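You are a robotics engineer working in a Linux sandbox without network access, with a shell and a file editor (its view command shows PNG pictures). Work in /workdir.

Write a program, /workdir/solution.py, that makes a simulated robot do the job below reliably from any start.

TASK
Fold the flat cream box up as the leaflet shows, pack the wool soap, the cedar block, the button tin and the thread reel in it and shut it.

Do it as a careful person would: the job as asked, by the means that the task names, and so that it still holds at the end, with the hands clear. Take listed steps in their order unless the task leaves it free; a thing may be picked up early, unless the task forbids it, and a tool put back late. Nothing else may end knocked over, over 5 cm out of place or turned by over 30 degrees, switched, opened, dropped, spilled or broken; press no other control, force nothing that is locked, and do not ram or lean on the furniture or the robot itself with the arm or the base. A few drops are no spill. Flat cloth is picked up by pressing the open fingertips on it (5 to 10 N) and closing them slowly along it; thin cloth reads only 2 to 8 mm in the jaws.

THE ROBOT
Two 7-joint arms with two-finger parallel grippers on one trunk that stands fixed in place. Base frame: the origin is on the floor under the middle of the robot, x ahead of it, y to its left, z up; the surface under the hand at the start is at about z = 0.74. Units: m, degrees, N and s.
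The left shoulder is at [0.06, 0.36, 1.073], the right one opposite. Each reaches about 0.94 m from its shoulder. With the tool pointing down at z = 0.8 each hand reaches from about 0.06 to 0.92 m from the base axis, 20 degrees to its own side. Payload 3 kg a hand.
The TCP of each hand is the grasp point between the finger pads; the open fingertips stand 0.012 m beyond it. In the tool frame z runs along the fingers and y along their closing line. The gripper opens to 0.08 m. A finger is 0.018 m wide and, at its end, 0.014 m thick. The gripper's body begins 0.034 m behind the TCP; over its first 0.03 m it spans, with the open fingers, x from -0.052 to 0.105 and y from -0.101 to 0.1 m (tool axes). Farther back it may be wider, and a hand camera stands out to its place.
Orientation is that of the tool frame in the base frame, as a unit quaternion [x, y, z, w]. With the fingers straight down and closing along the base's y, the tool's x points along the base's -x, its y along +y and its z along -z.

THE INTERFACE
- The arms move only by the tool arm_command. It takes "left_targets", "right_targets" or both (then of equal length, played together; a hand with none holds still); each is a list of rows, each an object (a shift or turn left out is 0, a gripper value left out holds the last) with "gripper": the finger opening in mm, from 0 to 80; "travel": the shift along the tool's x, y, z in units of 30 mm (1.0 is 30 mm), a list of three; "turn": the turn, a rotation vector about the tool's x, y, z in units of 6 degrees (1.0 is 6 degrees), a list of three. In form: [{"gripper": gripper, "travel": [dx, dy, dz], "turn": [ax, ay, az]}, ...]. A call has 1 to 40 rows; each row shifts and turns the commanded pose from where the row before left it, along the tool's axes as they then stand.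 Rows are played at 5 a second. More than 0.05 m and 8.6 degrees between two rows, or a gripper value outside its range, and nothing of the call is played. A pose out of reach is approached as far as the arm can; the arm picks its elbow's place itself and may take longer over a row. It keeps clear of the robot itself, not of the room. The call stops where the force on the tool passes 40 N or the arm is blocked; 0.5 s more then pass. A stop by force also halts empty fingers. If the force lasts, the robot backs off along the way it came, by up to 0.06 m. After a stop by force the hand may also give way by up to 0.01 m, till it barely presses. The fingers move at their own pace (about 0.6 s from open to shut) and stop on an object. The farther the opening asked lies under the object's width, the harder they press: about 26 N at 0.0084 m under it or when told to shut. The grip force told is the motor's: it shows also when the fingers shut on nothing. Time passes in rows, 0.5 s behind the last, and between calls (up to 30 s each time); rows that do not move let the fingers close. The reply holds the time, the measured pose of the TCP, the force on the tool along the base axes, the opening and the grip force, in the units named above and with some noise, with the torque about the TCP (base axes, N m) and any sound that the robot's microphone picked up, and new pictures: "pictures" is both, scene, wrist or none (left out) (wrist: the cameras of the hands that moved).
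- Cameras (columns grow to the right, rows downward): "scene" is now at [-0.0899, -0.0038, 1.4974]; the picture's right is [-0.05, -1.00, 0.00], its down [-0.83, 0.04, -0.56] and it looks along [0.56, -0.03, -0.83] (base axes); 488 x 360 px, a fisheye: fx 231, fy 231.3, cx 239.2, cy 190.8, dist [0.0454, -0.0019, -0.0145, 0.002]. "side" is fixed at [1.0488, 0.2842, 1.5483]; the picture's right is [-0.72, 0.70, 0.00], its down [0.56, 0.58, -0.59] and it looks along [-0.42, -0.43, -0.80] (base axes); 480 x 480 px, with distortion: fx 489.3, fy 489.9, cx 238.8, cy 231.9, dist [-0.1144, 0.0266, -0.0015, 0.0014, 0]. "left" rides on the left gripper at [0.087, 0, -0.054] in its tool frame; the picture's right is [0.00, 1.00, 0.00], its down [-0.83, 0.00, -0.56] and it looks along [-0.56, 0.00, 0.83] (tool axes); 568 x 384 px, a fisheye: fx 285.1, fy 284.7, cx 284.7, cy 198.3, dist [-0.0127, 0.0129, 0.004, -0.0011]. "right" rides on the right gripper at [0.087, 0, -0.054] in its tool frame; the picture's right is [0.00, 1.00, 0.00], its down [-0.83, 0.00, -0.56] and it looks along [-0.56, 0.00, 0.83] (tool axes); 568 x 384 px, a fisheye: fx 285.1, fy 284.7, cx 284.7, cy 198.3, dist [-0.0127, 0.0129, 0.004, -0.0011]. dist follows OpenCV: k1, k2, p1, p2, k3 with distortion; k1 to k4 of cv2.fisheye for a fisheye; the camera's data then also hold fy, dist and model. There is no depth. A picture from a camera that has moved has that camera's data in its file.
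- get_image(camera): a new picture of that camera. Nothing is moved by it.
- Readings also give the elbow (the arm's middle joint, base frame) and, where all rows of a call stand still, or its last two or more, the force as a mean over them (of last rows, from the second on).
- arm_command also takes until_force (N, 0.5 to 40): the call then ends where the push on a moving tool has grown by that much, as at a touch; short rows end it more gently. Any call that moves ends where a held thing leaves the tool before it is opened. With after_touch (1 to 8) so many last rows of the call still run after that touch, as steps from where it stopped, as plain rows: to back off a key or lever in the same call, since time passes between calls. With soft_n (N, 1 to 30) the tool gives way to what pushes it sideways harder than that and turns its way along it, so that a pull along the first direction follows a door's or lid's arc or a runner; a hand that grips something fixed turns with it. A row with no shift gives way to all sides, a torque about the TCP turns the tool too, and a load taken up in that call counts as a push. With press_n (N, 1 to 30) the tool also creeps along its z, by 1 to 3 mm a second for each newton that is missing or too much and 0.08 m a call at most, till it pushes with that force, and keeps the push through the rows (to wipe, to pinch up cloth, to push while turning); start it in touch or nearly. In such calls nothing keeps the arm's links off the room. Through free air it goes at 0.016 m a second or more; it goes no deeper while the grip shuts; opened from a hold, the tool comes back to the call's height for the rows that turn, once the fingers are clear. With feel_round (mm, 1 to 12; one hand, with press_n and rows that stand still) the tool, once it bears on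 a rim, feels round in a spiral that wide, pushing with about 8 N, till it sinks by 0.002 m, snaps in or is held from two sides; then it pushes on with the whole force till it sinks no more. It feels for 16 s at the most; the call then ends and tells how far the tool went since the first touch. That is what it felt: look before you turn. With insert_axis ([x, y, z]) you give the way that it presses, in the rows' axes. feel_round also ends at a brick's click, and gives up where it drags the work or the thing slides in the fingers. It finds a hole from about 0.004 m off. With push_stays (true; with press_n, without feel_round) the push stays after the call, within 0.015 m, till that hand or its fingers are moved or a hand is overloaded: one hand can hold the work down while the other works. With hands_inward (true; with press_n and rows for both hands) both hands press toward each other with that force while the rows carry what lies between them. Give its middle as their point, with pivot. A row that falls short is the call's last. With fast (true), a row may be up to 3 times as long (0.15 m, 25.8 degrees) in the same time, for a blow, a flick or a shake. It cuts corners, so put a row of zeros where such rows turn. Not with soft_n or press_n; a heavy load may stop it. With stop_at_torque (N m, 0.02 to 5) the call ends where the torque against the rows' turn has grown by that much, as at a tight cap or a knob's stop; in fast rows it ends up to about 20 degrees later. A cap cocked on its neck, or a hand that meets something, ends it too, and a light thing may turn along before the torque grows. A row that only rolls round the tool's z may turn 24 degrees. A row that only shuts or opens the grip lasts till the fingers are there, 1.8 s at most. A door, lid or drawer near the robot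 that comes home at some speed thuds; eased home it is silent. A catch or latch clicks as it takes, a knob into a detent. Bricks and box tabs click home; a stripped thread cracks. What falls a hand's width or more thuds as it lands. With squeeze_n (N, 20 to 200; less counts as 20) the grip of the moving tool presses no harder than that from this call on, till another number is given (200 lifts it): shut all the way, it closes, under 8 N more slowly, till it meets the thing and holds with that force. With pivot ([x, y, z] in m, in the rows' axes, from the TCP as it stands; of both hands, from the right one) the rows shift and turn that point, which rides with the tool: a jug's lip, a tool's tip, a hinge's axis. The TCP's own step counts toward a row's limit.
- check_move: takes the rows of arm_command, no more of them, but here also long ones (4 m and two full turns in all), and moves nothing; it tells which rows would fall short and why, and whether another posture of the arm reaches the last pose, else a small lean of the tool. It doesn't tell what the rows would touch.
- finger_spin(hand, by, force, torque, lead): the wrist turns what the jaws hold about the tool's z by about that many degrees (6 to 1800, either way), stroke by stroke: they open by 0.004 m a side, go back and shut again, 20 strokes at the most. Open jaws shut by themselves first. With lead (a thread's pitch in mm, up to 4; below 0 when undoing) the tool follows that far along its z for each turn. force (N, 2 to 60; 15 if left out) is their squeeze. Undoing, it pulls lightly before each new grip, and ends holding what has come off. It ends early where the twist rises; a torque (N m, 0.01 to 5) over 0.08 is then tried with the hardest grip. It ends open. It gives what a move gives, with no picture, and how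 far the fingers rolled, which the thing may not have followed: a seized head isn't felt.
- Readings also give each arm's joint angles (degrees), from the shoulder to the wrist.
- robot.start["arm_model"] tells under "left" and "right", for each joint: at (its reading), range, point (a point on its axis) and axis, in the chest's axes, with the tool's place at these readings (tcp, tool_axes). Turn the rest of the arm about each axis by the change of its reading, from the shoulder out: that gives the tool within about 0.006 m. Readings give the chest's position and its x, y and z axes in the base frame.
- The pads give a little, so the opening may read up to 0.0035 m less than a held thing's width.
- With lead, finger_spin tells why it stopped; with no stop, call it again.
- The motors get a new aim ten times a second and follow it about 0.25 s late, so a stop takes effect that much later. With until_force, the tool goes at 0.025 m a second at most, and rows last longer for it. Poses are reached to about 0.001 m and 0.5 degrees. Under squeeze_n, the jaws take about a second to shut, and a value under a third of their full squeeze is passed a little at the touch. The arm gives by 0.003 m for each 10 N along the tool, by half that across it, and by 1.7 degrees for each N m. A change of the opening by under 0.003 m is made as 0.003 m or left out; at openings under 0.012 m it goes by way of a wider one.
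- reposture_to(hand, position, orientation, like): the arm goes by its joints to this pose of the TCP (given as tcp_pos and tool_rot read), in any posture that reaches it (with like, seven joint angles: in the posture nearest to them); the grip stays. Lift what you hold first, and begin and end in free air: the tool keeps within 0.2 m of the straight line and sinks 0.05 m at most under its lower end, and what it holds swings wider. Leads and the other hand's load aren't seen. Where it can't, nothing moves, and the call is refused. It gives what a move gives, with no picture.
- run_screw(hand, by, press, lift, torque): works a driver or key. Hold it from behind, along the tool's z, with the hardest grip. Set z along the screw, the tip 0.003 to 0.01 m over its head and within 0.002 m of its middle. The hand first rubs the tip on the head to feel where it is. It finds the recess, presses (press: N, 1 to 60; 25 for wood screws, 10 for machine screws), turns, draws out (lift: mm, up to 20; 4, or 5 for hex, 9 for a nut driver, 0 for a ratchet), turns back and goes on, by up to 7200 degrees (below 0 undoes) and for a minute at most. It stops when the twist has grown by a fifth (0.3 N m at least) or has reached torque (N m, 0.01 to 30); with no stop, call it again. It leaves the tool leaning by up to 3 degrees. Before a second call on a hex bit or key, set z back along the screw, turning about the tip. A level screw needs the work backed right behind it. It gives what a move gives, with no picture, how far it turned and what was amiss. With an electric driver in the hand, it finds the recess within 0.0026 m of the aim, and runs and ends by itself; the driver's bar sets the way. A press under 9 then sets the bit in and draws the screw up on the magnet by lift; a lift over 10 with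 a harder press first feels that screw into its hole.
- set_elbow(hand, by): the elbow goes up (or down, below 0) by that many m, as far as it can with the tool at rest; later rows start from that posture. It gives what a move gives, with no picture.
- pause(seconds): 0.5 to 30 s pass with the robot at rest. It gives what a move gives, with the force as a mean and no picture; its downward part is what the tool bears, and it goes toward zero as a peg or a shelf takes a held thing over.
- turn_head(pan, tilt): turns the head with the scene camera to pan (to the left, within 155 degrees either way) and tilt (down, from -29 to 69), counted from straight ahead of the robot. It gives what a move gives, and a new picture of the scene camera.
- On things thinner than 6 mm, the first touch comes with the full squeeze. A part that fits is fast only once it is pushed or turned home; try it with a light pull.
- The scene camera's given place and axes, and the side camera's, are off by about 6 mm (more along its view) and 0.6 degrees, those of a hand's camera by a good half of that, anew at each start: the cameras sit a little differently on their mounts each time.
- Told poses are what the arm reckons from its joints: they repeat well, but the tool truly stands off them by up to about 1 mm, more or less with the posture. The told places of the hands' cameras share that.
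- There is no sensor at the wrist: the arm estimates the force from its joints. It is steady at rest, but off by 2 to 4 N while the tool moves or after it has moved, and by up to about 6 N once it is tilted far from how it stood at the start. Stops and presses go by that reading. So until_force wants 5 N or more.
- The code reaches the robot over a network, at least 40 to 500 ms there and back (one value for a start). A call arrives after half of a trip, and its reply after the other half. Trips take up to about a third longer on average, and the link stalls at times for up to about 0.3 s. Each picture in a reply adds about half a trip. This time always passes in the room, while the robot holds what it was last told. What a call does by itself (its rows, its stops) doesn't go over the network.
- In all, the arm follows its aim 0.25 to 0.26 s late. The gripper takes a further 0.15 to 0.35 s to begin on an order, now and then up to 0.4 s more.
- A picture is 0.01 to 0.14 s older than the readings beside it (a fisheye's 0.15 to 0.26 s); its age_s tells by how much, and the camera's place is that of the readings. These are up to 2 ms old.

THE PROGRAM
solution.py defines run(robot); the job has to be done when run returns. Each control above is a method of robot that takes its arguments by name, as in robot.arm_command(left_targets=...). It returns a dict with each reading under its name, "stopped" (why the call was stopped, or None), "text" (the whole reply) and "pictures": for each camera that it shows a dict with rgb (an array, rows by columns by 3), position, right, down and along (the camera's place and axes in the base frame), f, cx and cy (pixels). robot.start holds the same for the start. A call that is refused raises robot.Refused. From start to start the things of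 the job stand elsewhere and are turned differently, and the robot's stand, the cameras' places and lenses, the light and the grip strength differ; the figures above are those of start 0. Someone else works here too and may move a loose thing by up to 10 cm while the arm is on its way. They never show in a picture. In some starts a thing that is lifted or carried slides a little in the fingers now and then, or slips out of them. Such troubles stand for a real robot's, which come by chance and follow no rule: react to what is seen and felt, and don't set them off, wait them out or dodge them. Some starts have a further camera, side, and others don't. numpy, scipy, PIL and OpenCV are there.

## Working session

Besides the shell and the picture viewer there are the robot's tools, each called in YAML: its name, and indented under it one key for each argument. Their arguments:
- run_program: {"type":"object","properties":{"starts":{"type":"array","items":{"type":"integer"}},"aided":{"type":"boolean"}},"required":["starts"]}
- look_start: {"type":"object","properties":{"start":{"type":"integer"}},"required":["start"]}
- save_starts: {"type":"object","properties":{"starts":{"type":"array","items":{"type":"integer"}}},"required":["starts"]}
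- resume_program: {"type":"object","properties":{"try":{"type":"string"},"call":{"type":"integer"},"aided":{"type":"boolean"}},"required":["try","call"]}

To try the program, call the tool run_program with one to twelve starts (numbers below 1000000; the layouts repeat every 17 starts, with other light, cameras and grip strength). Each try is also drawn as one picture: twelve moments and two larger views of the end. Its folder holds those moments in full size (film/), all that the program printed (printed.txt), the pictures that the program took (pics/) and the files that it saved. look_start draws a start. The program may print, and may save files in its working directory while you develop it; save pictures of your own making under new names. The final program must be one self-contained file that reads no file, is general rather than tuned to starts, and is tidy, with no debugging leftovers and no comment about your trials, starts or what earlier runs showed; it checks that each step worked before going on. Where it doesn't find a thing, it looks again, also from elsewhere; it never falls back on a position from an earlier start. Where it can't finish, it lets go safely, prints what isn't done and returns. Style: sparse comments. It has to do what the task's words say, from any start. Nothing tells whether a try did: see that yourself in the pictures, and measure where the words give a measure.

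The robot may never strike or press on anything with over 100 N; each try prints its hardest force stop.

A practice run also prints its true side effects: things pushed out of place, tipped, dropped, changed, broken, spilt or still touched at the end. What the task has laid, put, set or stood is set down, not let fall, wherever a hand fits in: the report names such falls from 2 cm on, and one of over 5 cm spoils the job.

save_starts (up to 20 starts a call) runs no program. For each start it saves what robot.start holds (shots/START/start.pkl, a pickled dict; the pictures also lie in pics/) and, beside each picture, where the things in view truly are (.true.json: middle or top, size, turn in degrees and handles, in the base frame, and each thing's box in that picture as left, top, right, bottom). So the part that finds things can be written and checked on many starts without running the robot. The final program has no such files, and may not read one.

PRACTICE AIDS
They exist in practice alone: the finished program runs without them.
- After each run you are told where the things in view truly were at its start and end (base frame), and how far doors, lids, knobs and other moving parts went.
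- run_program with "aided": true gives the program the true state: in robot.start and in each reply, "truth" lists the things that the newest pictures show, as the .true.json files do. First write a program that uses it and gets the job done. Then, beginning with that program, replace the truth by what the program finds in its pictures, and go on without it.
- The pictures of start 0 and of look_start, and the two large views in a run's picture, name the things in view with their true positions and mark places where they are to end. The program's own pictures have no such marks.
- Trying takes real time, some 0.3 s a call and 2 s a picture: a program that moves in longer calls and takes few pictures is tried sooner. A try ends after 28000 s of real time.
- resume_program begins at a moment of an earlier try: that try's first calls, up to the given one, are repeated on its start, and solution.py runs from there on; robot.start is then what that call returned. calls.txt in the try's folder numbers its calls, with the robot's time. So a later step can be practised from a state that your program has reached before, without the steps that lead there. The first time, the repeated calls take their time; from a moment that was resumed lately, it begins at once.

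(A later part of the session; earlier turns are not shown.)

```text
truly, at the end (base frame, m): flat cream box middle [0.592, 0.113, 0.741], turned 178.0 degrees; wool soap middle [0.558, 0.123, 0.752], turned 178.0 degrees; flat cream box inside top [0.592, 0.111, 0.743], turned 178.0 degrees; cedar block middle [0.627, 0.124, 0.752], turned -2.0 degrees; button tin middle [0.622, 0.079, 0.752], turned -54.0 degrees; thread reel middle [0.558, 0.081, 0.753], turned 176.0 degrees; box leaflet middle [0.584, -0.37, 0.873], turned -174.0 degrees; flat cream box wall top middle [0.594, 0.177, 0.781], turned to 79.9 degrees (shut 90.0, open 0.0); flat cream box front wall middle [0.594, 0.18, 0.761], turned to 89.3 degrees (shut 90.0, open 0.0); flat cream box inner wall middle [0.594, 0.173, 0.763], turned to 98.9 degrees (shut 90.0, open 0.0); flat cream box lid flap middle [0.594, 0.168, 0.761], turned to 84.3 degrees (shut 90.0, open 0.0); flat cream box right front ear middle [0.537, 0.178, 0.761], turned to 89.5 degrees (shut 90.0, open 0.0); flat cream box left front ear middle [0.652, 0.174, 0.761], turned to 89.5 degrees (shut 90.0, open 0.0); flat cream box lid middle [0.592, 0.106, 0.778], turned to 95.1 degrees (shut 90.0, open 0.0); flat cream box right lid wing middle [0.516, 0.111, 0.764], turned to 94.6 degrees (shut 90.0, open 0.0); flat cream box left lid wing middle [0.667, 0.105, 0.764], turned to 96.7 degrees (shut 90.0, open 0.0)
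truly, parts that move: flat cream box lid flap turns from 90 (shut) to 0 (open) degrees: 0 at the start, 0 to 107.2 on the way, 84.3 at the end; flat cream box right lid wing turns from 90 (shut) to 0 (open) degrees: 0 at the start, 0 to 159.8 on the way, 94.6 at the end; flat cream box lid turns from 90 (shut) to 0 (open) degrees: -0 at the start, -0 to 95.1 on the way, 95.1 at the end; flat cream box inner wall turns from 90 (shut) to 0 (open) degrees: -0 at the start, -0 to 107.7 on the way, 98.9 at the end; flat cream box wall top turns from 90 (shut) to 0 (open) degrees: -0 at the start, -0 to 98.5 on the way, 79.9 at the end; flat cream box front wall turns from 90 (shut) to 0 (open) degrees: -0 at the start, -0 to 90.7 on the way, 89.3 at the end; flat cream box left lid wing turns from 90 (shut) to 0 (open) degrees: 0 at the start, 0 to 163.4 on the way, 96.7 at the end; flat cream box right front ear turns from 90 (shut) to 0 (open) degrees: 0 at the start, -42 to 159.1 on the way, 89.5 at the end
folding the right side: stopped in row 10 (left hand): the force on the tool passed its limit at 40 N (the readings are from after the stop); the commanded pose is now the measured one

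start 161: the program ran to its end; ended at 890 s after 514 calls; force stops 0; side effects: none; picture: runs/187_start161/film.png
truly, at the start (base frame, m): flat cream box middle [0.553, 0.043, 0.741], turned -178.0 degrees; wool soap middle [0.828, -0.059, 0.749], turned -1.0 degrees; flat cream box inside top [0.553, 0.041, 0.743], turned -178.0 degrees; cedar block middle [0.793, -0.144, 0.749], turned 5.0 degrees; button tin middle [0.335, 0.14, 0.749], turned 158.0 degrees; thread reel middle [0.363, -0.063, 0.75], turned -16.0 degrees; box leaflet middle [0.549, -0.414, 0.873], turned -173.0 degrees; flat cream box lid flap middle [0.563, -0.201, 0.741], turned to 0.0 degrees (shut 90.0, open 0.0); flat cream box inner wall middle [0.547, 0.175, 0.741], turned to 0.0 degrees (shut 90.0, open 0.0); flat cream box lid middle [0.56, -0.124, 0.741], turned to 0.0 degrees (shut 90.0, open 0.0); flat cream box wall top middle [0.548, 0.152, 0.741], turned to -0.0 degrees (shut 90.0, open 0.0); flat cream box right lid wing middle [0.468, -0.13, 0.741], turned to 0.0 degrees (shut 90.0, open 0.0); flat cream box left front ear middle [0.65, 0.134, 0.741], turned to -0.0 degrees (shut 90.0, open 0.0); flat cream box front wall middle [0.549, 0.129, 0.741], turned to -0.0 degrees (shut 90.0, open 0.0); flat cream box left lid wing middle [0.651, -0.123, 0.741], turned to 0.0 degrees (shut 90.0, open 0.0); flat cream box back wall middle [0.556, -0.043, 0.741], turned to -0.0 degrees (shut 90.0, open 0.0)
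truly, at the end (base frame, m): flat cream box middle [0.572, 0.073, 0.741], turned -179.0 degrees; wool soap middle [0.538, 0.082, 0.752], turned 1.0 degrees; flat cream box inside top [0.572, 0.072, 0.743], turned -179.0 degrees; cedar block middle [0.61, 0.084, 0.752], turned 1.0 degrees; button tin middle [0.604, 0.041, 0.752], turned 159.0 degrees; thread reel middle [0.542, 0.037, 0.753], turned -15.0 degrees; box leaflet middle [0.549, -0.414, 0.873], turned -173.0 degrees; flat cream box wall top middle [0.571, 0.137, 0.781], turned to 80.7 degrees (shut 90.0, open 0.0); flat cream box front wall middle [0.571, 0.14, 0.761], turned to 89.3 degrees (shut 90.0, open 0.0); flat cream box left front ear middle [0.629, 0.138, 0.761], turned to 89.5 degrees (shut 90.0, open 0.0); flat cream box inner wall middle [0.571, 0.133, 0.762], turned to 98.1 degrees (shut 90.0, open 0.0); flat cream box lid flap middle [0.571, 0.129, 0.763], turned to 85.2 degrees (shut 90.0, open 0.0); flat cream box right front ear middle [0.514, 0.136, 0.761], turned to 89.5 degrees (shut 90.0, open 0.0); flat cream box lid middle [0.573, 0.066, 0.779], turned to 94.1 degrees (shut 90.0, open 0.0); flat cream box left lid wing middle [0.648, 0.07, 0.765], turned to 94.5 degrees (shut 90.0, open 0.0); flat cream box left side middle [0.654, 0.075, 0.761], turned to 89.2 degrees (shut 90.0, open 0.0)
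truly, parts that move: flat cream box lid flap turns from 90 (shut) to 0 (open) degrees: 0 at the start, 0 to 109.4 on the way, 85.2 at the end; flat cream box inner wall turns from 90 (shut) to 0 (open) degrees: 0 at the start, -0.2 to 102.4 on the way, 98.1 at the end; flat cream box lid turns from 90 (shut) to 0 (open) degrees: 0 at the start, -0.1 to 94.1 on the way, 94.1 at the end; flat cream box wall top turns from 90 (shut) to 0 (open) degrees: -0 at the start, -0 to 98.7 on the way, 80.7 at the end; flat cream box right lid wing turns from 90 (shut) to 0 (open) degrees: 0 at the start, 0 to 156.9 on the way, 92.8 at the end; flat cream box left front ear turns from 90 (shut) to 0 (open) degrees: -0 at the start, -32.3 to 156.8 on the way, 89.5 at the end; flat cream box front wall turns from 90 (shut) to 0 (open) degrees: -0 at the start, -0 to 90.6 on the way, 89.3 at the end; flat cream box left lid wing turns from 90 (shut) to 0 (open) degrees: 0 at the start, 0 to 160.1 on the way, 94.5 at the end

start 162: the program ran to its end; ended at 976 s after 538 calls; force stops 0; side effects: none; picture: runs/187_start162/film.png
truly, at the start (base frame, m): flat cream box middle [0.631, -0.127, 0.741], turned 159.0 degrees; wool soap middle [0.77, -0.28, 0.749], turned 99.0 degrees; flat cream box inside top [0.631, -0.128, 0.743], turned 159.0 degrees; cedar block middle [0.855, -0.137, 0.749], turned 16.0 degrees; button tin middle [0.407, -0.063, 0.749], turned 78.0 degrees; thread reel middle [0.393, -0.203, 0.75], turned 90.0 degrees; flat cream box inner wall middle [0.678, -0.003, 0.741], turned to 0.0 degrees (shut 90.0, open 0.0); flat cream box wall top middle [0.67, -0.024, 0.741], turned to -0.0 degrees (shut 90.0, open 0.0); flat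 cream box right lid wing middle [0.486, -0.253, 0.741], turned to 0.0 degrees (shut 90.0, open 0.0); flat cream box front wall middle [0.662, -0.046, 0.741], turned to -0.0 degrees (shut 90.0, open 0.0); flat cream box lid flap middle [0.545, -0.355, 0.741], turned to 0.0 degrees (shut 90.0, open 0.0); flat cream box right front ear middle [0.568, -0.009, 0.741], turned to -0.0 degrees (shut 90.0, open 0.0); box leaflet middle [0.619, -0.488, 0.873], turned -172.0 degrees; flat cream box lid middle [0.572, -0.283, 0.741], turned to -0.0 degrees (shut 90.0, open 0.0); flat cream box left front ear middle [0.757, -0.081, 0.741], turned to -0.0 degrees (shut 90.0, open 0.0); flat cream box right back ear middle [0.507, -0.171, 0.741], turned to 0.0 degrees (shut 90.0, open 0.0)
truly, at the end (base frame, m): flat cream box middle [0.579, 0.016, 0.741], turned 180.0 degrees; wool soap middle [0.544, 0.024, 0.752], turned 180.0 degrees; flat cream box inside top [0.579, 0.015, 0.743], turned 180.0 degrees; cedar block middle [0.615, 0.028, 0.752], turned -1.0 degrees; button tin middle [0.611, -0.016, 0.752], turned 78.0 degrees; thread reel middle [0.547, -0.019, 0.753], turned 120.0 degrees; box leaflet middle [0.619, -0.488, 0.873], turned -172.0 degrees; flat cream box wall top middle [0.58, 0.08, 0.781], turned to 80.5 degrees (shut 90.0, open 0.0); flat cream box front wall middle [0.58, 0.083, 0.761], turned to 89.3 degrees (shut 90.0, open 0.0); flat cream box inner wall middle [0.58, 0.076, 0.762], turned to 98.4 degrees (shut 90.0, open 0.0); flat cream box left front ear middle [0.637, 0.079, 0.761], turned to 89.5 degrees (shut 90.0, open 0.0); flat cream box lid flap middle [0.58, 0.072, 0.761], turned to 84.2 degrees (shut 90.0, open 0.0); flat cream box right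 front ear middle [0.523, 0.08, 0.761], turned to 89.5 degrees (shut 90.0, open 0.0)
truly, parts that move: flat cream box inner wall turns from 90 (shut) to 0 (open) degrees: 0 at the start, 0 to 105.3 on the way, 98.4 at the end; flat cream box wall top turns from 90 (shut) to 0 (open) degrees: -0 at the start, -0.1 to 98.6 on the way, 80.5 at the end; flat cream box right lid wing turns from 90 (shut) to 0 (open) degrees: 0 at the start, 0 to 160.2 on the way, 95.7 at the end; flat cream box front wall turns from 90 (shut) to 0 (open) degrees: -0 at the start, -0 to 90.8 on the way, 89.3 at the end; flat cream box lid flap turns from 90 (shut) to 0 (open) degrees: 0 at the start, 0 to 106.3 on the way, 84.2 at the end; flat cream box right front ear turns from 90 (shut) to 0 (open) degrees: -0 at the start, -38.1 to 157.5 on the way, 89.5 at the end; flat cream box lid turns from 90 (shut) to 0 (open) degrees: -0 at the start, -0.1 to 95.2 on the way, 95.2 at the end; flat cream box left front ear turns from 90 (shut) to 0 (open) degrees: -0 at the start, -27.3 to 159.3 on the way, 89.5 at the end

start 163: the program ran to its end; ended at 915 s after 554 calls; force stops 0; side effects: none; picture: runs/187_start163/film.png
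truly, at the start (base frame, m): flat cream box middle [0.627, -0.09, 0.741], turned 164.0 degrees; wool soap middle [0.857, -0.115, 0.749], turned 164.0 degrees; flat cream box inside top [0.626, -0.092, 0.743], turned 164.0 degrees; cedar block middle [0.802, 0.028, 0.749], turned 41.0 degrees; button tin middle [0.401, -0.046, 0.749], turned 71.0 degrees; thread reel middle [0.447, -0.124, 0.75], turned -50.0 degrees; flat cream box right lid wing middle [0.492, -0.228, 0.741], turned to 0.0 degrees (shut 90.0, open 0.0); flat cream box right back ear middle [0.506, -0.145, 0.741], turned to 0.0 degrees (shut 90.0, open 0.0); flat cream box lid middle [0.581, -0.251, 0.741], turned to -0.0 degrees (shut 90.0, open 0.0); flat cream box lid flap middle [0.56, -0.325, 0.741], turned to 0.0 degrees (shut 90.0, open 0.0); flat cream box back wall middle [0.603, -0.173, 0.741], turned to -0.0 degrees (shut 90.0, open 0.0); flat cream box inner wall middle [0.663, 0.036, 0.741], turned to 0.0 degrees (shut 90.0, open 0.0); flat cream box right front ear middle [0.554, 0.022, 0.741], turned to -0.0 degrees (shut 90.0, open 0.0); flat cream box right side middle [0.529, -0.062, 0.741], turned to 0.0 degrees (shut 90.0, open 0.0); flat cream box wall top middle [0.657, 0.015, 0.741], turned to -0.0 degrees (shut 90.0, open 0.0); flat cream box left lid wing middle [0.668, -0.278, 0.741], turned to 0.0 degrees (shut 90.0, open 0.0)
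truly, at the end (base frame, m): flat cream box middle [0.581, 0.013, 0.741], turned 179.0 degrees; wool soap middle [0.545, 0.022, 0.752], turned 180.0 degrees; flat cream box inside top [0.581, 0.011, 0.743], turned 179.0 degrees; cedar block middle [0.616, 0.024, 0.752], turned -1.0 degrees; button tin middle [0.612, -0.022, 0.752], turned 70.0 degrees; thread reel middle [0.549, -0.022, 0.753], turned -82.0 degrees; box leaflet middle [0.654, -0.546, 0.873], turned -171.0 degrees; flat cream box wall top middle [0.582, 0.077, 0.781], turned to 80.9 degrees (shut 90.0, open 0.0); flat cream box front wall middle [0.582, 0.08, 0.761], turned to 89.3 degrees (shut 90.0, open 0.0); flat cream box inner wall middle [0.582, 0.073, 0.762], turned to 97.9 degrees (shut 90.0, open 0.0); flat cream box left front ear middle [0.64, 0.075, 0.761], turned to 89.5 degrees (shut 90.0, open 0.0); flat cream box lid flap middle [0.582, 0.068, 0.761], turned to 84.3 degrees (shut 90.0, open 0.0); flat cream box right front ear middle [0.525, 0.078, 0.761], turned to 89.5 degrees (shut 90.0, open 0.0)
truly, parts that move: flat cream box right lid wing turns from 90 (shut) to 0 (open) degrees: 0 at the start, 0 to 158.5 on the way, 93.9 at the end; flat cream box right back ear turns from 90 (shut) to 0 (open) degrees: 0 at the start, -48.2 to 153 on the way, 89.3 at the end; flat cream box lid turns from 90 (shut) to 0 (open) degrees: -0 at the start, -0.1 to 95.1 on the way, 95.1 at the end; flat cream box lid flap turns from 90 (shut) to 0 (open) degrees: 0 at the start, 0 to 108.2 on the way, 84.3 at the end; flat cream box back wall turns from 90 (shut) to 0 (open) degrees: -0 at the start, -0.2 to 90.7 on the way, 86.9 at the end; flat cream box inner wall turns from 90 (shut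) to 0 (open) degrees: 0 at the start, 0 to 108.9 on the way, 97.9 at the end; flat cream box right front ear turns from 90 (shut) to 0 (open) degrees: -0 at the start, -48.2 to 155.9 on the way, 89.5 at the end; flat cream box right side turns from 90 (shut) to 0 (open) degrees: 0 at the start, 0 to 151.4 on the way, 89.8 at the end

start 164: the program ran to its end; ended at 1045 s after 542 calls; force stops 1, the hardest at 40 N; side effects: none; picture: runs/187_start164/film.png
truly, at the start (base frame, m): flat cream box middle [0.568, -0.014, 0.741], turned -156.0 degrees; wool soap middle [0.827, -0.049, 0.749], turned -120.0 degrees; flat cream box inside top [0.569, -0.016, 0.743], turned -156.0 degrees; cedar block middle [0.77, 0.067, 0.749], turned -134.0 degrees; button tin middle [0.406, -0.09, 0.749], turned -109.0 degrees; thread reel middle [0.355, -0.213, 0.75], turned -114.0 degrees; box leaflet middle [0.56, -0.425, 0.873], turned 179.0 degrees; flat cream box right lid wing middle [0.552, -0.207, 0.741], turned to 0.0 degrees (shut 90.0, open 0.0); flat cream box right back ear middle [0.51, -0.133, 0.741], turned to 0.0 degrees (shut 90.0, open 0.0); flat cream box left front ear middle [0.626, 0.106, 0.741], turned to -0.0 degrees (shut 90.0, open 0.0); flat cream box right side middle [0.475, -0.055, 0.741], turned to 0.0 degrees (shut 90.0, open 0.0); flat cream box lid middle [0.635, -0.168, 0.741], turned to -0.0 degrees (shut 90.0, open 0.0); flat cream box inner wall middle [0.515, 0.106, 0.741], turned to 0.0 degrees (shut 90.0, open 0.0); flat cream box back wall middle [0.603, -0.094, 0.741], turned to -0.0 degrees (shut 90.0, open 0.0); flat cream box wall top middle [0.524, 0.086, 0.741], turned to -0.0 degrees (shut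 90.0, open 0.0); flat cream box lid flap middle [0.666, -0.238, 0.741], turned to 0.0 degrees (shut 90.0, open 0.0)
truly, at the end (base frame, m): flat cream box middle [0.573, 0.063, 0.741], turned -178.0 degrees; wool soap middle [0.537, 0.069, 0.752], turned -178.0 degrees; flat cream box inside top [0.573, 0.061, 0.743], turned -178.0 degrees; cedar block middle [0.608, 0.075, 0.752], turned -178.0 degrees; button tin middle [0.604, 0.03, 0.752], turned -99.0 degrees; thread reel middle [0.543, 0.027, 0.753], turned -112.0 degrees; box leaflet middle [0.56, -0.425, 0.873], turned 179.0 degrees; flat cream box wall top middle [0.571, 0.126, 0.781], turned to 80.7 degrees (shut 90.0, open 0.0); flat cream box front wall middle [0.571, 0.13, 0.761], turned to 89.3 degrees (shut 90.0, open 0.0); flat cream box left front ear middle [0.629, 0.128, 0.761], turned to 89.5 degrees (shut 90.0, open 0.0); flat cream box inner wall middle [0.571, 0.123, 0.762], turned to 98.1 degrees (shut 90.0, open 0.0); flat cream box lid flap middle [0.571, 0.118, 0.763], turned to 85.3 degrees (shut 90.0, open 0.0); flat cream box right front ear middle [0.514, 0.124, 0.76], turned to 89.5 degrees (shut 90.0, open 0.0); flat cream box lid middle [0.574, 0.056, 0.78], turned to 94.0 degrees (shut 90.0, open 0.0); flat cream box left lid wing middle [0.649, 0.061, 0.765], turned to 95.8 degrees (shut 90.0, open 0.0); flat cream box left side middle [0.655, 0.066, 0.761], turned to 89.1 degrees (shut 90.0, open 0.0)
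truly, parts that move: flat cream box right lid wing turns from 90 (shut) to 0 (open) degrees: 0 at the start, 0 to 157.9 on the way, 93.5 at the end; flat cream box right back ear turns from 90 (shut) to 0 (open) degrees: 0 at the start, -58.2 to 154.5 on the way, 89.4 at the end; flat cream box left front ear turns from 90 (shut) to 0 (open) degrees: -0 at the start, -27.9 to 157.7 on the way, 89.5 at the end; flat cream box right side turns from 90 (shut) to 0 (open) degrees: 0 at the start, 0 to 154.2 on the way, 91.6 at the end; flat cream box lid turns from 90 (shut) to 0 (open) degrees: -0 at the start, -0.1 to 94 on the way, 94 at the end; flat cream box inner wall turns from 90 (shut) to 0 (open) degrees: 0 at the start, 0 to 108.4 on the way, 98.1 at the end; flat cream box back wall turns from 90 (shut) to 0 (open) degrees: -0 at the start, -0.2 to 90.7 on the way, 86.8 at the end; flat cream box wall top turns from 90 (shut) to 0 (open) degrees: -0 at the start, -0 to 98.9 on the way, 80.7 at the end
button tin: nothing in the fingers
sliding the blank: stopped in row 9 (left hand): the force on the tool passed its limit at 40 N (the readings are from after the stop); the commanded pose is now the measured one

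start 165: the program ran to its end; ended at 902 s after 532 calls; force stops 0; side effects: none; picture: runs/187_start165/film.png
truly, at the start (base frame, m): flat cream box middle [0.56, -0.05, 0.741], turned -178.0 degrees; wool soap middle [0.867, -0.113, 0.749], turned -159.0 degrees; flat cream box inside top [0.56, -0.051, 0.743], turned -178.0 degrees; cedar block middle [0.793, -0.148, 0.749], turned 89.0 degrees; button tin middle [0.405, -0.161, 0.749], turned -136.0 degrees; thread reel middle [0.41, -0.265, 0.75], turned 53.0 degrees; box leaflet middle [0.626, -0.543, 0.873], turned 177.0 degrees; flat cream box inner wall middle [0.554, 0.082, 0.741], turned to 0.0 degrees (shut 90.0, open 0.0); flat cream box wall top middle [0.555, 0.059, 0.741], turned to -0.0 degrees (shut 90.0, open 0.0); flat cream box front wall middle [0.556, 0.037, 0.741], turned to -0.0 degrees (shut 90.0, open 0.0); flat cream box left front ear middle [0.657, 0.042, 0.741], turned to -0.0 degrees (shut 90.0, open 0.0); flat cream box right front ear middle [0.455, 0.033, 0.741], turned to -0.0 degrees (shut 90.0, open 0.0); flat cream box left side middle [0.661, -0.045, 0.741], turned to 0.0 degrees (shut 90.0, open 0.0); flat cream box lid flap middle [0.57, -0.293, 0.741], turned to 0.0 degrees (shut 90.0, open 0.0); flat cream box right side middle [0.459, -0.054, 0.741], turned to 0.0 degrees (shut 90.0, open 0.0); flat cream box right lid wing middle [0.476, -0.223, 0.741], turned to 0.0 degrees (shut 90.0, open 0.0)
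truly, at the end (base frame, m): flat cream box middle [0.577, 0.017, 0.741], turned -179.0 degrees; wool soap middle [0.539, 0.025, 0.752], turned -179.0 degrees; flat cream box inside top [0.577, 0.016, 0.743], turned -179.0 degrees; cedar block middle [0.613, 0.03, 0.752], turned 1.0 degrees; button tin middle [0.607, -0.016, 0.752], turned -135.0 degrees; thread reel middle [0.545, -0.02, 0.753], turned -37.0 degrees; box leaflet middle [0.626, -0.543, 0.873], turned 177.0 degrees; flat cream box wall top middle [0.576, 0.081, 0.781], turned to 80.3 degrees (shut 90.0, open 0.0); flat cream box front wall middle [0.576, 0.084, 0.761], turned to 89.3 degrees (shut 90.0, open 0.0); flat cream box left front ear middle [0.634, 0.081, 0.761], turned to 89.5 degrees (shut 90.0, open 0.0); flat cream box inner wall middle [0.576, 0.077, 0.762], turned to 98.5 degrees (shut 90.0, open 0.0); flat cream box lid flap middle [0.576, 0.073, 0.761], turned to 84.4 degrees (shut 90.0, open 0.0); flat cream box right front ear middle [0.519, 0.08, 0.761], turned to 89.5 degrees (shut 90.0, open 0.0)
truly, parts that move: flat cream box inner wall turns from 90 (shut) to 0 (open) degrees: 0 at the start, 0 to 109.2 on the way, 98.5 at the end; flat cream box wall top turns from 90 (shut) to 0 (open) degrees: -0 at the start, -0.2 to 98.6 on the way, 80.3 at the end; flat cream box front wall turns from 90 (shut) to 0 (open) degrees: -0 at the start, -0 to 90.8 on the way, 89.3 at the end; flat cream box left front ear turns from 90 (shut) to 0 (open) degrees: -0 at the start, -27.9 to 158.1 on the way, 89.5 at the end; flat cream box right front ear turns from 90 (shut) to 0 (open) degrees: -0 at the start, -49 to 155.5 on the way, 89.5 at the end; flat cream box left side turns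 from 90 (shut) to 0 (open) degrees: 0 at the start, 0 to 146.3 on the way, 89.4 at the end; flat cream box lid flap turns from 90 (shut) to 0 (open) degrees: 0 at the start, 0 to 111 on the way, 84.4 at the end; flat cream box right side turns from 90 (shut) to 0 (open) degrees: 0 at the start, 0 to 151.6 on the way, 90 at the end

start 166: the program ran to its end; ended at 1228 s after 599 calls; force stops 0; side effects: none; picture: runs/187_start166/film.png
truly, at the start (base frame, m): flat cream box middle [0.659, 0.004, 0.741], turned -172.0 degrees; wool soap middle [0.873, -0.105, 0.749], turned 100.0 degrees; flat cream box inside top [0.66, 0.002, 0.743], turned -172.0 degrees; cedar block middle [0.862, 0.055, 0.749], turned -151.0 degrees; button tin middle [0.529, 0.156, 0.749], turned -141.0 degrees; thread reel middle [0.451, 0.157, 0.75], turned -153.0 degrees; flat cream box right lid wing middle [0.591, -0.177, 0.741], turned to 0.0 degrees (shut 90.0, open 0.0); flat cream box right back ear middle [0.571, -0.094, 0.741], turned to 0.0 degrees (shut 90.0, open 0.0); flat cream box right side middle [0.559, -0.01, 0.741], turned to 0.0 degrees (shut 90.0, open 0.0); flat cream box lid middle [0.682, -0.162, 0.741], turned to -0.0 degrees (shut 90.0, open 0.0); flat cream box back wall middle [0.671, -0.082, 0.741], turned to -0.0 degrees (shut 90.0, open 0.0); flat cream box lid flap middle [0.692, -0.238, 0.741], turned to 0.0 degrees (shut 90.0, open 0.0); flat cream box inner wall middle [0.642, 0.134, 0.741], turned to 0.0 degrees (shut 90.0, open 0.0); flat cream box wall top middle [0.645, 0.112, 0.741], turned to -0.0 degrees (shut 90.0, open 0.0); flat cream box right front ear middle [0.548, 0.077, 0.741], turned to -0.0 degrees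 (shut 90.0, open 0.0); box leaflet middle [0.63, -0.469, 0.873], turned -176.0 degrees
truly, at the end (base frame, m): flat cream box middle [0.624, 0.052, 0.741], turned -178.0 degrees; wool soap middle [0.587, 0.058, 0.752], turned 2.0 degrees; flat cream box inside top [0.624, 0.05, 0.743], turned -178.0 degrees; cedar block middle [0.659, 0.065, 0.752], turned -178.0 degrees; button tin middle [0.656, 0.019, 0.752], turned -109.0 degrees; thread reel middle [0.594, 0.015, 0.753], turned -151.0 degrees; box leaflet middle [0.63, -0.469, 0.873], turned -176.0 degrees; flat cream box wall top middle [0.622, 0.115, 0.781], turned to 80.8 degrees (shut 90.0, open 0.0); flat cream box front wall middle [0.622, 0.118, 0.761], turned to 89.3 degrees (shut 90.0, open 0.0); flat cream box inner wall middle [0.622, 0.111, 0.762], turned to 98.0 degrees (shut 90.0, open 0.0); flat cream box right front ear middle [0.565, 0.113, 0.761], turned to 89.5 degrees (shut 90.0, open 0.0); flat cream box lid flap middle [0.622, 0.107, 0.763], turned to 85.3 degrees (shut 90.0, open 0.0); flat cream box left front ear middle [0.679, 0.117, 0.761], turned to 89.5 degrees (shut 90.0, open 0.0); flat cream box lid middle [0.624, 0.045, 0.78], turned to 94.0 degrees (shut 90.0, open 0.0)
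truly, parts that move: flat cream box right lid wing turns from 90 (shut) to 0 (open) degrees: 0 at the start, 0 to 157.7 on the way, 93.3 at the end; flat cream box right back ear turns from 90 (shut) to 0 (open) degrees: 0 at the start, -49.4 to 154.7 on the way, 89.3 at the end; flat cream box right side turns from 90 (shut) to 0 (open) degrees: 0 at the start, 0 to 151.7 on the way, 90.2 at the end; flat cream box lid turns from 90 (shut) to 0 (open) degrees: -0 at the start, -0 to 94 on the way, 94 at the end; flat cream box back wall turns from 90 (shut) to 0 (open) degrees: -0 at the start, -0.1 to 90.7 on the way, 86.8 at the end; flat cream box lid flap turns from 90 (shut) to 0 (open) degrees: 0 at the start, 0 to 106.2 on the way, 85.3 at the end; flat cream box inner wall turns from 90 (shut) to 0 (open) degrees: 0 at the start, 0 to 109.3 on the way, 98 at the end; flat cream box wall top turns from 90 (shut) to 0 (open) degrees: -0 at the start, -0 to 98.6 on the way, 80.8 at the end

start 170: the program ran to its end; ended at 1006 s after 547 calls; force stops 0; side effects: none; picture: runs/187_start170/film.png
truly, at the start (base frame, m): flat cream box middle [0.593, -0.021, 0.741], turned -175.0 degrees; wool soap middle [0.826, 0.024, 0.749], turned -48.0 degrees; flat cream box inside top [0.593, -0.023, 0.743], turned -175.0 degrees; cedar block middle [0.783, -0.215, 0.749], turned -140.0 degrees; button tin middle [0.395, -0.03, 0.749], turned 49.0 degrees; thread reel middle [0.446, -0.148, 0.75], turned 32.0 degrees; box leaflet middle [0.661, -0.431, 0.873], turned -180.0 degrees; flat cream box inner wall middle [0.581, 0.11, 0.741], turned to 0.0 degrees (shut 90.0, open 0.0); flat cream box wall top middle [0.583, 0.088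, 0.741], turned to -0.0 degrees (shut 90.0, open 0.0); flat cream box front wall middle [0.585, 0.065, 0.741], turned to -0.0 degrees (shut 90.0, open 0.0); flat cream box right front ear middle [0.485, 0.057, 0.741], turned to -0.0 degrees (shut 90.0, open 0.0); flat cream box lid flap middle [0.615, -0.264, 0.741], turned to 0.0 degrees (shut 90.0, open 0.0); flat cream box left front ear middle [0.686, 0.075, 0.741], turned to -0.0 degrees (shut 90.0, open 0.0); flat cream box right side middle [0.492, -0.03, 0.741], turned to 0.0 degrees (shut 90.0, open 0.0); flat cream box right lid wing middle [0.518, -0.198, 0.741], turned to 0.0 degrees (shut 90.0, open 0.0); flat cream box lid middle [0.608, -0.187, 0.741], turned to -0.0 degrees (shut 90.0, open 0.0)
truly, at the end (base frame, m): flat cream box middle [0.58, 0.06, 0.741], turned -179.0 degrees; wool soap middle [0.543, 0.068, 0.752], turned 1.0 degrees; flat cream box inside top [0.58, 0.059, 0.743], turned -179.0 degrees; cedar block middle [0.616, 0.072, 0.752], turned -179.0 degrees; button tin middle [0.612, 0.027, 0.752], turned 50.0 degrees; thread reel middle [0.548, 0.025, 0.753], turned -57.0 degrees; box leaflet middle [0.661, -0.431, 0.873], turned -180.0 degrees; flat cream box wall top middle [0.579, 0.124, 0.781], turned to 81.6 degrees (shut 90.0, open 0.0); flat cream box front wall middle [0.579, 0.127, 0.761], turned to 89.3 degrees (shut 90.0, open 0.0); flat cream box left front ear middle [0.636, 0.125, 0.761], turned to 89.5 degrees (shut 90.0, open 0.0); flat cream box inner wall middle [0.579, 0.12, 0.762], turned to 97.2 degrees (shut 90.0, open 0.0); flat cream box lid flap middle [0.579, 0.115, 0.763], turned to 85.2 degrees (shut 90.0, open 0.0); flat cream box right front ear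 middle [0.522, 0.123, 0.761], turned to 89.5 degrees (shut 90.0, open 0.0); flat cream box lid middle [0.58, 0.053, 0.779], turned to 94.2 degrees (shut 90.0, open 0.0); flat cream box left lid wing middle [0.655, 0.056, 0.765], turned to 96.4 degrees (shut 90.0, open 0.0); flat cream box left side middle [0.662, 0.061, 0.761], turned to 89.2 degrees (shut 90.0, open 0.0)
truly, parts that move: flat cream box inner wall turns from 90 (shut) to 0 (open) degrees: 0 at the start, -0.2 to 98.9 on the way, 97.2 at the end; flat cream box wall top turns from 90 (shut) to 0 (open) degrees: -0 at the start, -0.5 to 98.7 on the way, 81.6 at the end; flat cream box front wall turns from 90 (shut) to 0 (open) degrees: -0 at the start, -0 to 90.8 on the way, 89.3 at the end; flat cream box right front ear turns from 90 (shut) to 0 (open) degrees: -0 at the start, -46.7 to 158.3 on the way, 89.5 at the end; flat cream box lid flap turns from 90 (shut) to 0 (open) degrees: 0 at the start, 0 to 105.8 on the way, 85.2 at the end; flat cream box left front ear turns from 90 (shut) to 0 (open) degrees: -0 at the start, -27.9 to 156.2 on the way, 89.5 at the end; flat cream box right side turns from 90 (shut) to 0 (open) degrees: 0 at the start, 0 to 151 on the way, 89.7 at the end; flat cream box right lid wing turns from 90 (shut) to 0 (open) degrees: 0 at the start, 0 to 157.8 on the way, 93.5 at the end

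start 171: the program ran to its end; ended at 1024 s after 574 calls; force stops 1, the hardest at 40 N; side effects: none; picture: runs/187_start171/film.png
truly, at the start (base frame, m): flat cream box middle [0.626, -0.014, 0.741], turned -172.0 degrees; wool soap middle [0.839, -0.043, 0.749], turned 42.0 degrees; flat cream box inside top [0.627, -0.015, 0.743], turned -172.0 degrees; cedar block middle [0.793, 0.032, 0.749], turned -13.0 degrees; button tin middle [0.42, 0.098, 0.749], turned 77.0 degrees; thread reel middle [0.426, -0.133, 0.75], turned 128.0 degrees; box leaflet middle [0.614, -0.45, 0.873], turned -171.0 degrees; flat cream box lid flap middle [0.659, -0.255, 0.741], turned to 0.0 degrees (shut 90.0, open 0.0); flat cream box lid middle [0.649, -0.18, 0.741], turned to -0.0 degrees (shut 90.0, open 0.0); flat cream box right lid wing middle [0.559, -0.194, 0.741], turned to 0.0 degrees (shut 90.0, open 0.0); flat cream box left lid wing middle [0.74, -0.17, 0.741], turned to 0.0 degrees (shut 90.0, open 0.0); flat cream box back wall middle [0.638, -0.099, 0.741], turned to -0.0 degrees (shut 90.0, open 0.0); flat cream box inner wall middle [0.609, 0.117, 0.741], turned to 0.0 degrees (shut 90.0, open 0.0); flat cream box wall top middle [0.612, 0.094, 0.741], turned to -0.0 degrees (shut 90.0, open 0.0); flat cream box right back ear middle [0.538, -0.112, 0.741], turned to 0.0 degrees (shut 90.0, open 0.0); flat cream box left back ear middle [0.738, -0.085, 0.741], turned to 0.0 degrees (shut 90.0, open 0.0)
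truly, at the end (base frame, m): flat cream box middle [0.58, 0.053, 0.741], turned -180.0 degrees; wool soap middle [0.544, 0.06, 0.752], turned 0.0 degrees; flat cream box inside top [0.58, 0.051, 0.743], turned -180.0 degrees; cedar block middle [0.616, 0.065, 0.752], turned 1.0 degrees; button tin middle [0.612, 0.019, 0.752], turned 78.0 degrees; thread reel middle [0.547, 0.018, 0.753], turned 129.0 degrees; box leaflet middle [0.614, -0.45, 0.873], turned -171.0 degrees; flat cream box wall top middle [0.579, 0.116, 0.781], turned to 81.4 degrees (shut 90.0, open 0.0); flat cream box front wall middle [0.579, 0.12, 0.761], turned to 89.3 degrees (shut 90.0, open 0.0); flat cream box left front ear middle [0.637, 0.117, 0.761], turned to 89.5 degrees (shut 90.0, open 0.0); flat cream box inner wall middle [0.579, 0.112, 0.762], turned to 97.4 degrees (shut 90.0, open 0.0); flat cream box lid flap middle [0.579, 0.108, 0.762], turned to 84.9 degrees (shut 90.0, open 0.0); flat cream box right front ear middle [0.522, 0.116, 0.761], turned to 89.5 degrees (shut 90.0, open 0.0); flat cream box lid middle [0.58, 0.046, 0.779], turned to 94.5 degrees (shut 90.0, open 0.0)
truly, parts that move: flat cream box lid flap turns from 90 (shut) to 0 (open) degrees: 0 at the start, 0 to 113.5 on the way, 84.9 at the end; flat cream box lid turns from 90 (shut) to 0 (open) degrees: -0 at the start, -0 to 94.5 on the way, 94.5 at the end; flat cream box right lid wing turns from 90 (shut) to 0 (open) degrees: 0 at the start, 0 to 157.9 on the way, 93.5 at the end; flat cream box left lid wing turns from 90 (shut) to 0 (open) degrees: 0 at the start, 0 to 160.5 on the way, 95 at the end; flat cream box back wall turns from 90 (shut) to 0 (open) degrees: -0 at the start, -0.1 to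 90.6 on the way, 86.8 at the end; flat cream box inner wall turns from 90 (shut) to 0 (open) degrees: 0 at the start, 0 to 99.2 on the way, 97.4 at the end; flat cream box wall top turns from 90 (shut) to 0 (open) degrees: -0 at the start, -0 to 98.6 on the way, 81.4 at the end; flat cream box right back ear turns from 90 (shut) to 0 (open) degrees: 0 at the start, -47.6 to 154.6 on the way, 89.3 at the end
rolling the front wall: stopped in row 5 (right hand): the force on the tool passed its limit at 40 N (the readings are from after the stop); the commanded pose is now the measured one

start 173: the program ran to its end; ended at 1078 s after 593 calls; force stops 1, the hardest at 40 N; side effects: none; picture: runs/187_start173/film.png
truly, at the start (base frame, m): flat cream box middle [0.524, -0.079, 0.741], turned 169.0 degrees; wool soap middle [0.826, -0.003, 0.749], turned -10.0 degrees; flat cream box inside top [0.524, -0.081, 0.743], turned 169.0 degrees; cedar block middle [0.705, -0.22, 0.749], turned 149.0 degrees; button tin middle [0.36, -0.013, 0.749], turned -80.0 degrees; thread reel middle [0.336, -0.148, 0.75], turned 123.0 degrees; flat cream box inner wall middle [0.55, 0.05, 0.741], turned to 0.0 degrees (shut 90.0, open 0.0); flat cream box wall top middle [0.545, 0.028, 0.741], turned to -0.0 degrees (shut 90.0, open 0.0); flat cream box front wall middle [0.541, 0.005, 0.741], turned to -0.0 degrees (shut 90.0, open 0.0); flat cream box left front ear middle [0.64, -0.013, 0.741], turned to -0.0 degrees (shut 90.0, open 0.0); flat cream box lid flap middle [0.476, -0.318, 0.741], turned to 0.0 degrees (shut 90.0, open 0.0); flat cream box lid middle [0.491, -0.243, 0.741], turned to -0.0 degrees (shut 90.0, open 0.0); flat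 cream box left lid wing middle [0.58, -0.264, 0.741], turned to 0.0 degrees (shut 90.0, open 0.0); flat cream box right front ear middle [0.442, 0.026, 0.741], turned to -0.0 degrees (shut 90.0, open 0.0); flat cream box right lid wing middle [0.401, -0.228, 0.741], turned to 0.0 degrees (shut 90.0, open 0.0); flat cream box back wall middle [0.507, -0.164, 0.741], turned to -0.0 degrees (shut 90.0, open 0.0)
truly, at the end (base frame, m): flat cream box middle [0.579, 0.015, 0.741], turned 180.0 degrees; wool soap middle [0.542, 0.023, 0.752], turned 0.0 degrees; flat cream box inside top [0.579, 0.013, 0.743], turned 180.0 degrees; cedar block middle [0.616, 0.025, 0.752], turned -179.0 degrees; button tin middle [0.609, -0.018, 0.752], turned -80.0 degrees; thread reel middle [0.547, -0.019, 0.753], turned 121.0 degrees; box leaflet middle [0.577, -0.581, 0.873], turned 179.0 degrees; flat cream box wall top middle [0.579, 0.078, 0.781], turned to 80.5 degrees (shut 90.0, open 0.0); flat cream box front wall middle [0.579, 0.081, 0.761], turned to 89.3 degrees (shut 90.0, open 0.0); flat cream box left front ear middle [0.637, 0.078, 0.761], turned to 89.5 degrees (shut 90.0, open 0.0); flat cream box inner wall middle [0.579, 0.074, 0.762], turned to 98.3 degrees (shut 90.0, open 0.0); flat cream box lid flap middle [0.579, 0.07, 0.761], turned to 84.4 degrees (shut 90.0, open 0.0); flat cream box right front ear middle [0.522, 0.078, 0.761], turned to 89.5 degrees (shut 90.0, open 0.0)
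truly, parts that move: flat cream box inner wall turns from 90 (shut) to 0 (open) degrees: 0 at the start, 0 to 109.2 on the way, 98.3 at the end; flat cream box wall top turns from 90 (shut) to 0 (open) degrees: -0 at the start, -0 to 98.4 on the way, 80.5 at the end; flat cream box front wall turns from 90 (shut) to 0 (open) degrees: -0 at the start, -0 to 89.9 on the way, 89.3 at the end; flat cream box left front ear turns from 90 (shut) to 0 (open) degrees: -0 at the start, -31.1 to 157.5 on the way, 89.5 at the end; flat cream box lid flap turns from 90 (shut) to 0 (open) degrees: 0 at the start, 0 to 106.4 on the way, 84.4 at the end; flat cream box lid turns from 90 (shut) to 0 (open) degrees: -0 at the start, -0 to 95 on the way, 95 at the end; flat cream box left lid wing turns from 90 (shut) to 0 (open) degrees: 0 at the start, 0 to 160.2 on the way, 94.6 at the end; flat cream box right front ear turns from 90 (shut) to 0 (open) degrees: -0 at the start, -51.5 to 159.4 on the way, 89.5 at the end
rolling the front wall: stopped in row 5 (right hand): the force on the tool passed its limit at 40 N (the readings are from after the stop); the commanded pose is now the measured one
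cedar block: stopped in row 4 (right hand): the held thing left the tool; the commanded pose is now the measured one
```

```bash
cd /workdir; ls runs/187_start158; cat new/tr new/sm new/lg | head -60; wc -l runs/187_start158/calls.txt; sed -n 1,5p runs/187_start158/calls.txt | cut -c1-400; ls runs/187_start158/pics | wc -l
```

```text
calls.txt
film
film.png
pics
printed.txt
solution.py
#!/bin/bash
d=$(ls -dt /workdir/runs/*/ | head -1); ./sm 1; sed -E 's/ o[0-9.]+ l[0-9]+ e-[0-9]+ j[^|]*/ /; s/<action//; s/ g[0-9]+//g' $d/trace.txt | grep -E "${1:-TIP}" | grep -v -E "ease_off|come_down" | head -${2:-16}
#!/usr/bin/env python3
import sys,glob,os,re
n=int(sys.argv[1]) if len(sys.argv)>1 else 1
for d in sorted(sorted(glob.glob('/workdir/runs/*'),key=os.path.getmtime)[-n:]):
    print('===',d.split('/')[-1]); cur=[]; 
    if not os.path.exists(d+'/log.txt'): print(open(d+'/printed.txt').read()[-1500:]); continue
    L=open(d+'/log.txt').readlines(); key=lambda l:re.match(r'\s*look (\d+) ag=(\S+)',l); best={}
    for i,l in enumerate(L):
        if key(l): best[key(l)[1]]=max(best.get(key(l)[1],('',0)),(key(l)[2],i))
    for l in [l for i,l in enumerate(L) if not key(l) or best[key(l)[1]][1]==i]:
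        l=l.strip()
        m=re.match(r'look (\d+) ag=(\S+) at \[.*?\] \S+(?: err \[(.*?)\] (\S+))?(.*)',l)
        if m:
            e=[float(x) for x in (m[3] or '0').split()]; s=re.sub(r' [RL][bf]e=-\S+','',m[5]); s=re.sub(r'(-?\d+)\((-?\d+)\)',lambda k:k[1] if abs(int(k[1])-int(k[2]))<4 else k[0],s); s=re.sub(r' (rim|inner)=\S+| flap=\d+\(8.\)| [RL]side=8[0-3]','',s)
            if float(m[2])<0.3: cur+=[m[1]+'?']*(cur[-1:]!=[m[1]+'?']); continue
            if float(m[2])<0.58: s+=' ag'+m[2]
            if max(map(abs,e))>2.6: s+=' ERR%s'%e
            if s and not re.fullmatch(r" back=[34].( flap=\S+)?",s): cur.append(m[1]+s)
        elif l.startswith('carry'):
            m=re.match(r'carry (\d+) \w+ (\w+) (.)\w+ turn (\S+) tilt (\S+) lift (\S+) \d (.*) -> (.*) off (.*) err (.*)',l); 
            f=lambda s:','.join('%.0f'%float(x) for x in re.findall(r'-?\d+\.?\d*',s))
            cur.append(f'{m[1]} {m[2]} {m[3]}{m[4]}/{m[5]}/{m[6]} {f(m[7])} off {f(m[9])} e {f(m[10])}')
        elif l.startswith('##'): w=l.split(); print(' ',w[1],w[3],' '.join(w[7:]),'|','; '.join(cur)); cur=[]
        elif 'held thing' in l and l.startswith('STOP'): cur.append('H'+l.split()[1])
        elif l.endswith('as the arm can: row 1') or 'row 1 (row 1: the wrist' in l: cur.append('R'+l.split()[1])
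        elif ': stopped in row' not in l: cur.append(l.replace('heard: ','').replace(' hand out of reach, approached as far as the arm can','').replace('the force on the tool passed its limit at','').split('(the read')[0][:130])
    print('  ','; '.join(cur[:24]+cur[24:][-4:]))
os.system('date +%T')
#!/bin/bash
# lg [n runs] [grep]
cd /workdir; for d in $(ls -dt runs/*|head -${1:-1}|tac); do echo "=== $d"; grep -E "${2:-.}" $d/log.txt | cut -c1-${3:-200}; done; date +%T
569 runs/187_start158/calls.txt
1 1.7 s arm_command
2 3.4 s arm_command
3 4.9 s arm_command
4 6.7 s reposture_to
5 8.1 s turn_head
230
```

View /workdir/runs/187_start158/film.png

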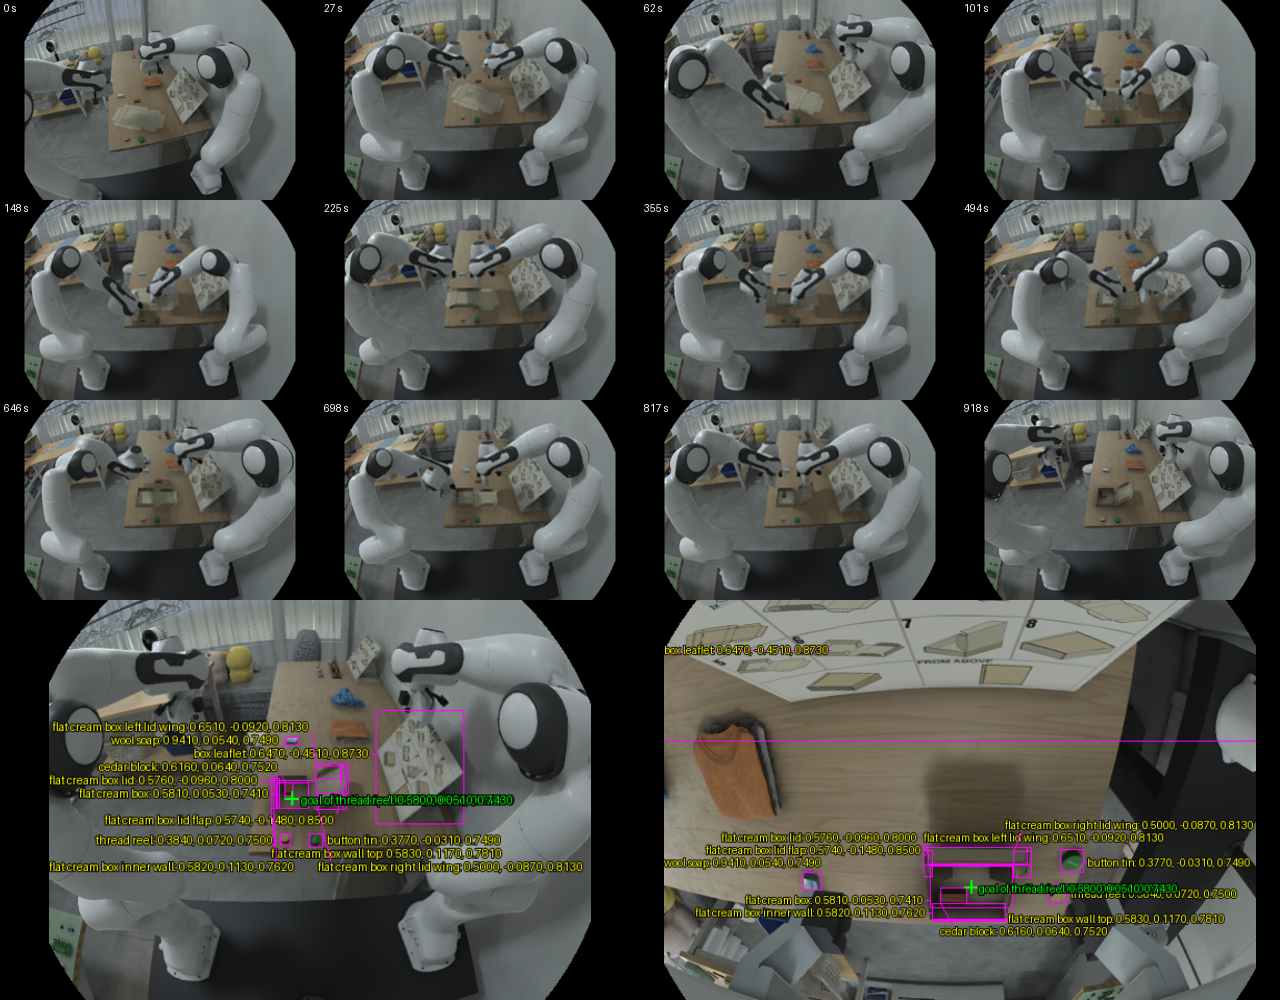

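```bash
cd /workdir/new; sed -n 120,253p p8*.py
```

```text
                self.tuck_in()
            self.press(91.5 if self.angle < 81 else 93)
        except Failed:
            self.arms.go(self.hand, self.away(45, 5))  # or the lid would spring against this hand and shove the box along
            raise


def raise_back_wall(bench):
    persist(bench, 'raising the back wall', 40, {'back wall': (0, 93), 'flap': (36, 60)},
            lambda angles: angles['back wall'] > 30, lambda count: Lid(bench).raise_back(), 4)


def wall_gap(box, points):
    x, y, _ = box.local(points).T
    return min(80 - np.abs(x).max(), y.min() + 58, 67 - y.max())


def is_packed(box, thing):
    return thing.body()[:, 2].max() < 37 and wall_gap(box, thing.body() + thing.place) > -3


def unpacked(bench):
    return [thing for thing in bench.things if not is_packed(bench.box, thing)]


def is_astray(box, thing):
    askew = abs(wrap(thing.yaw - box.yaw, 180)) * (not thing.round)
    return thing.tip or askew > 15 or np.linalg.norm(box.local(thing.place) - thing.slot) > 10


def free_slots(bench, thing):
    """Its own place in the box, or the nearest ones that no other thing takes up."""
    box, shape = bench.box, thing.skin()[0] @ bench.box.axes.T
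    shifts = sorted(itertools.product(range(-84, 85, 7), range(-70, 71, 7), [0]), key=np.linalg.norm)
    places = [box.world(thing.slot + shift) for shift in shifts]
    return [place for place in places
            if wall_gap(box, shape + place) > 9 and gap_to(bench.solids(thing), shape + place) > 3][:12]


def plan_packing(bench, thing):
    x, y, _ = bench.box.axes.T
    cameras = {bench.front: [-y], bench.back: []} if thing.round else dict.fromkeys(HANDS, (x, -x))
    slots = free_slots(bench, thing)
    crowded = any(is_packed(bench.box, other) and is_astray(bench.box, other) for other in bench.things if other is not thing)
    return None if thing.tip else plan_carry(bench, thing, slots if crowded else slots[:1], cameras)


def can_pack(bench, thing, x, y, z, yaw):
    """Whether the thing could be packed from there, with the back wall raised."""
    back = bench.box.angles['back wall']
    with supposing(bench, box=bench.box.but(angles={'back wall': back if back > 20 else 36})):
        with supposing(thing, place=vec(x, y, z), yaw=yaw, tip=None):
            return bool(plan_packing(bench, thing))


def bring_near(bench, thing):
    box = bench.box
    beside = box.world((np.sign(box.local(thing.place)[0]) * 150, -70, 0))
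    blocked = distance_from(paint(box.corners() + [zone(box, 125, -100, 270)]))
    thing.stations.append(thing.place)
    for station in thing.stations:
        blocked[np.linalg.norm(GRID[..., :2] - station[:2], axis=2) < 25] = 0
    set_aside(bench, thing, blocked, beside, functools.lru_cache(None)(functools.partial(can_pack, bench, thing)))


def fetch(bench):
    """While the lid still lies flat, brings near what it will be in the way of."""
    for thing in bench.things:
        for _ in range(6):
            if len(thing.stations) > 1 and stretch(thing.place) < 790 or can_pack(bench, thing, *thing.place, thing.yaw):
                break
            attempt(bench, 'fetching the ' + thing.name, bring_near, bench, thing)
    bench.look(40)


def pack_thing(bench, thing):
    with supposing(bench, may_brush_lid=len(thing.stations) > 3):
        plan = plan_packing(bench, thing)
        if plan:
            carry(bench, thing, *plan)
        else:
            bring_near(bench, thing)


def next_thing(bench, left):
    """The round things go in last, since the fingers need their room to set the others down."""
    due = sorted((thing for thing in left if thing.round == left[0].round), key=lambda thing: len(thing.stations) // 3)
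    return next((thing for thing in due if plan_packing(bench, thing)), due[0])


def pack(bench):
    tidied = []
    for _ in range(24):
        left = unpacked(bench)
        if not left:
            return
        strays = [thing for thing in bench.things if thing not in left and is_astray(bench.box, thing) and tidied.count(thing) < 2]
        tidied += strays[:1]
        first = strays[0] if strays else next_thing(bench, left)
        attempt(bench, 'packing the ' + first.name, pack_thing, bench, first)
        views = bench.look(40, {'back wall': (21, 54)})
        bench.notice_moves(views, unpacked(bench))
        for thing in bench.things:
            if is_packed(bench.box, thing) and not thing.tip:
                sight(bench, thing, views, 30)
    raise Failed('the %s is not in the box' % left[0].name)


def shut(bench):
    persist(bench, 'shutting the lid', 40, {'back wall': (0, 87), 'lid': (0, 96), 'flap': (0, 90)},
            is_shut, lambda count: Lid(bench).close())


# ---------------------------------------------------------------- the job

STEPS = (('finding the box and the things', Bench.survey), ('laying the blank out', arrange),
         ('the side walls', fold_sides), ('the ears', fold_ears), ('the front wall', fold_front),
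         ("the lid's wings", fold_wings), ("the lid's flap", fold_flap), ('fetching the things', fetch),
         ('the back wall', raise_back_wall), ('packing', pack), ('shutting the lid', shut))


def run(robot):
    bench = Bench(robot)
    for done, (_, step) in enumerate(STEPS):
        try:
            step(bench)
        except (Failed, Lost, robot.Refused) as trouble:
            print('Stopped: %s. Not done: %s.' % (trouble, ', '.join(name for name, _ in STEPS[done:])))
            ease_off(bench, let_go=True)
            break
    try:
        bench.fly(IDLE)
    except (Failed, robot.Refused) as trouble:
        print('The hands could not be drawn back: %s' % trouble)
```

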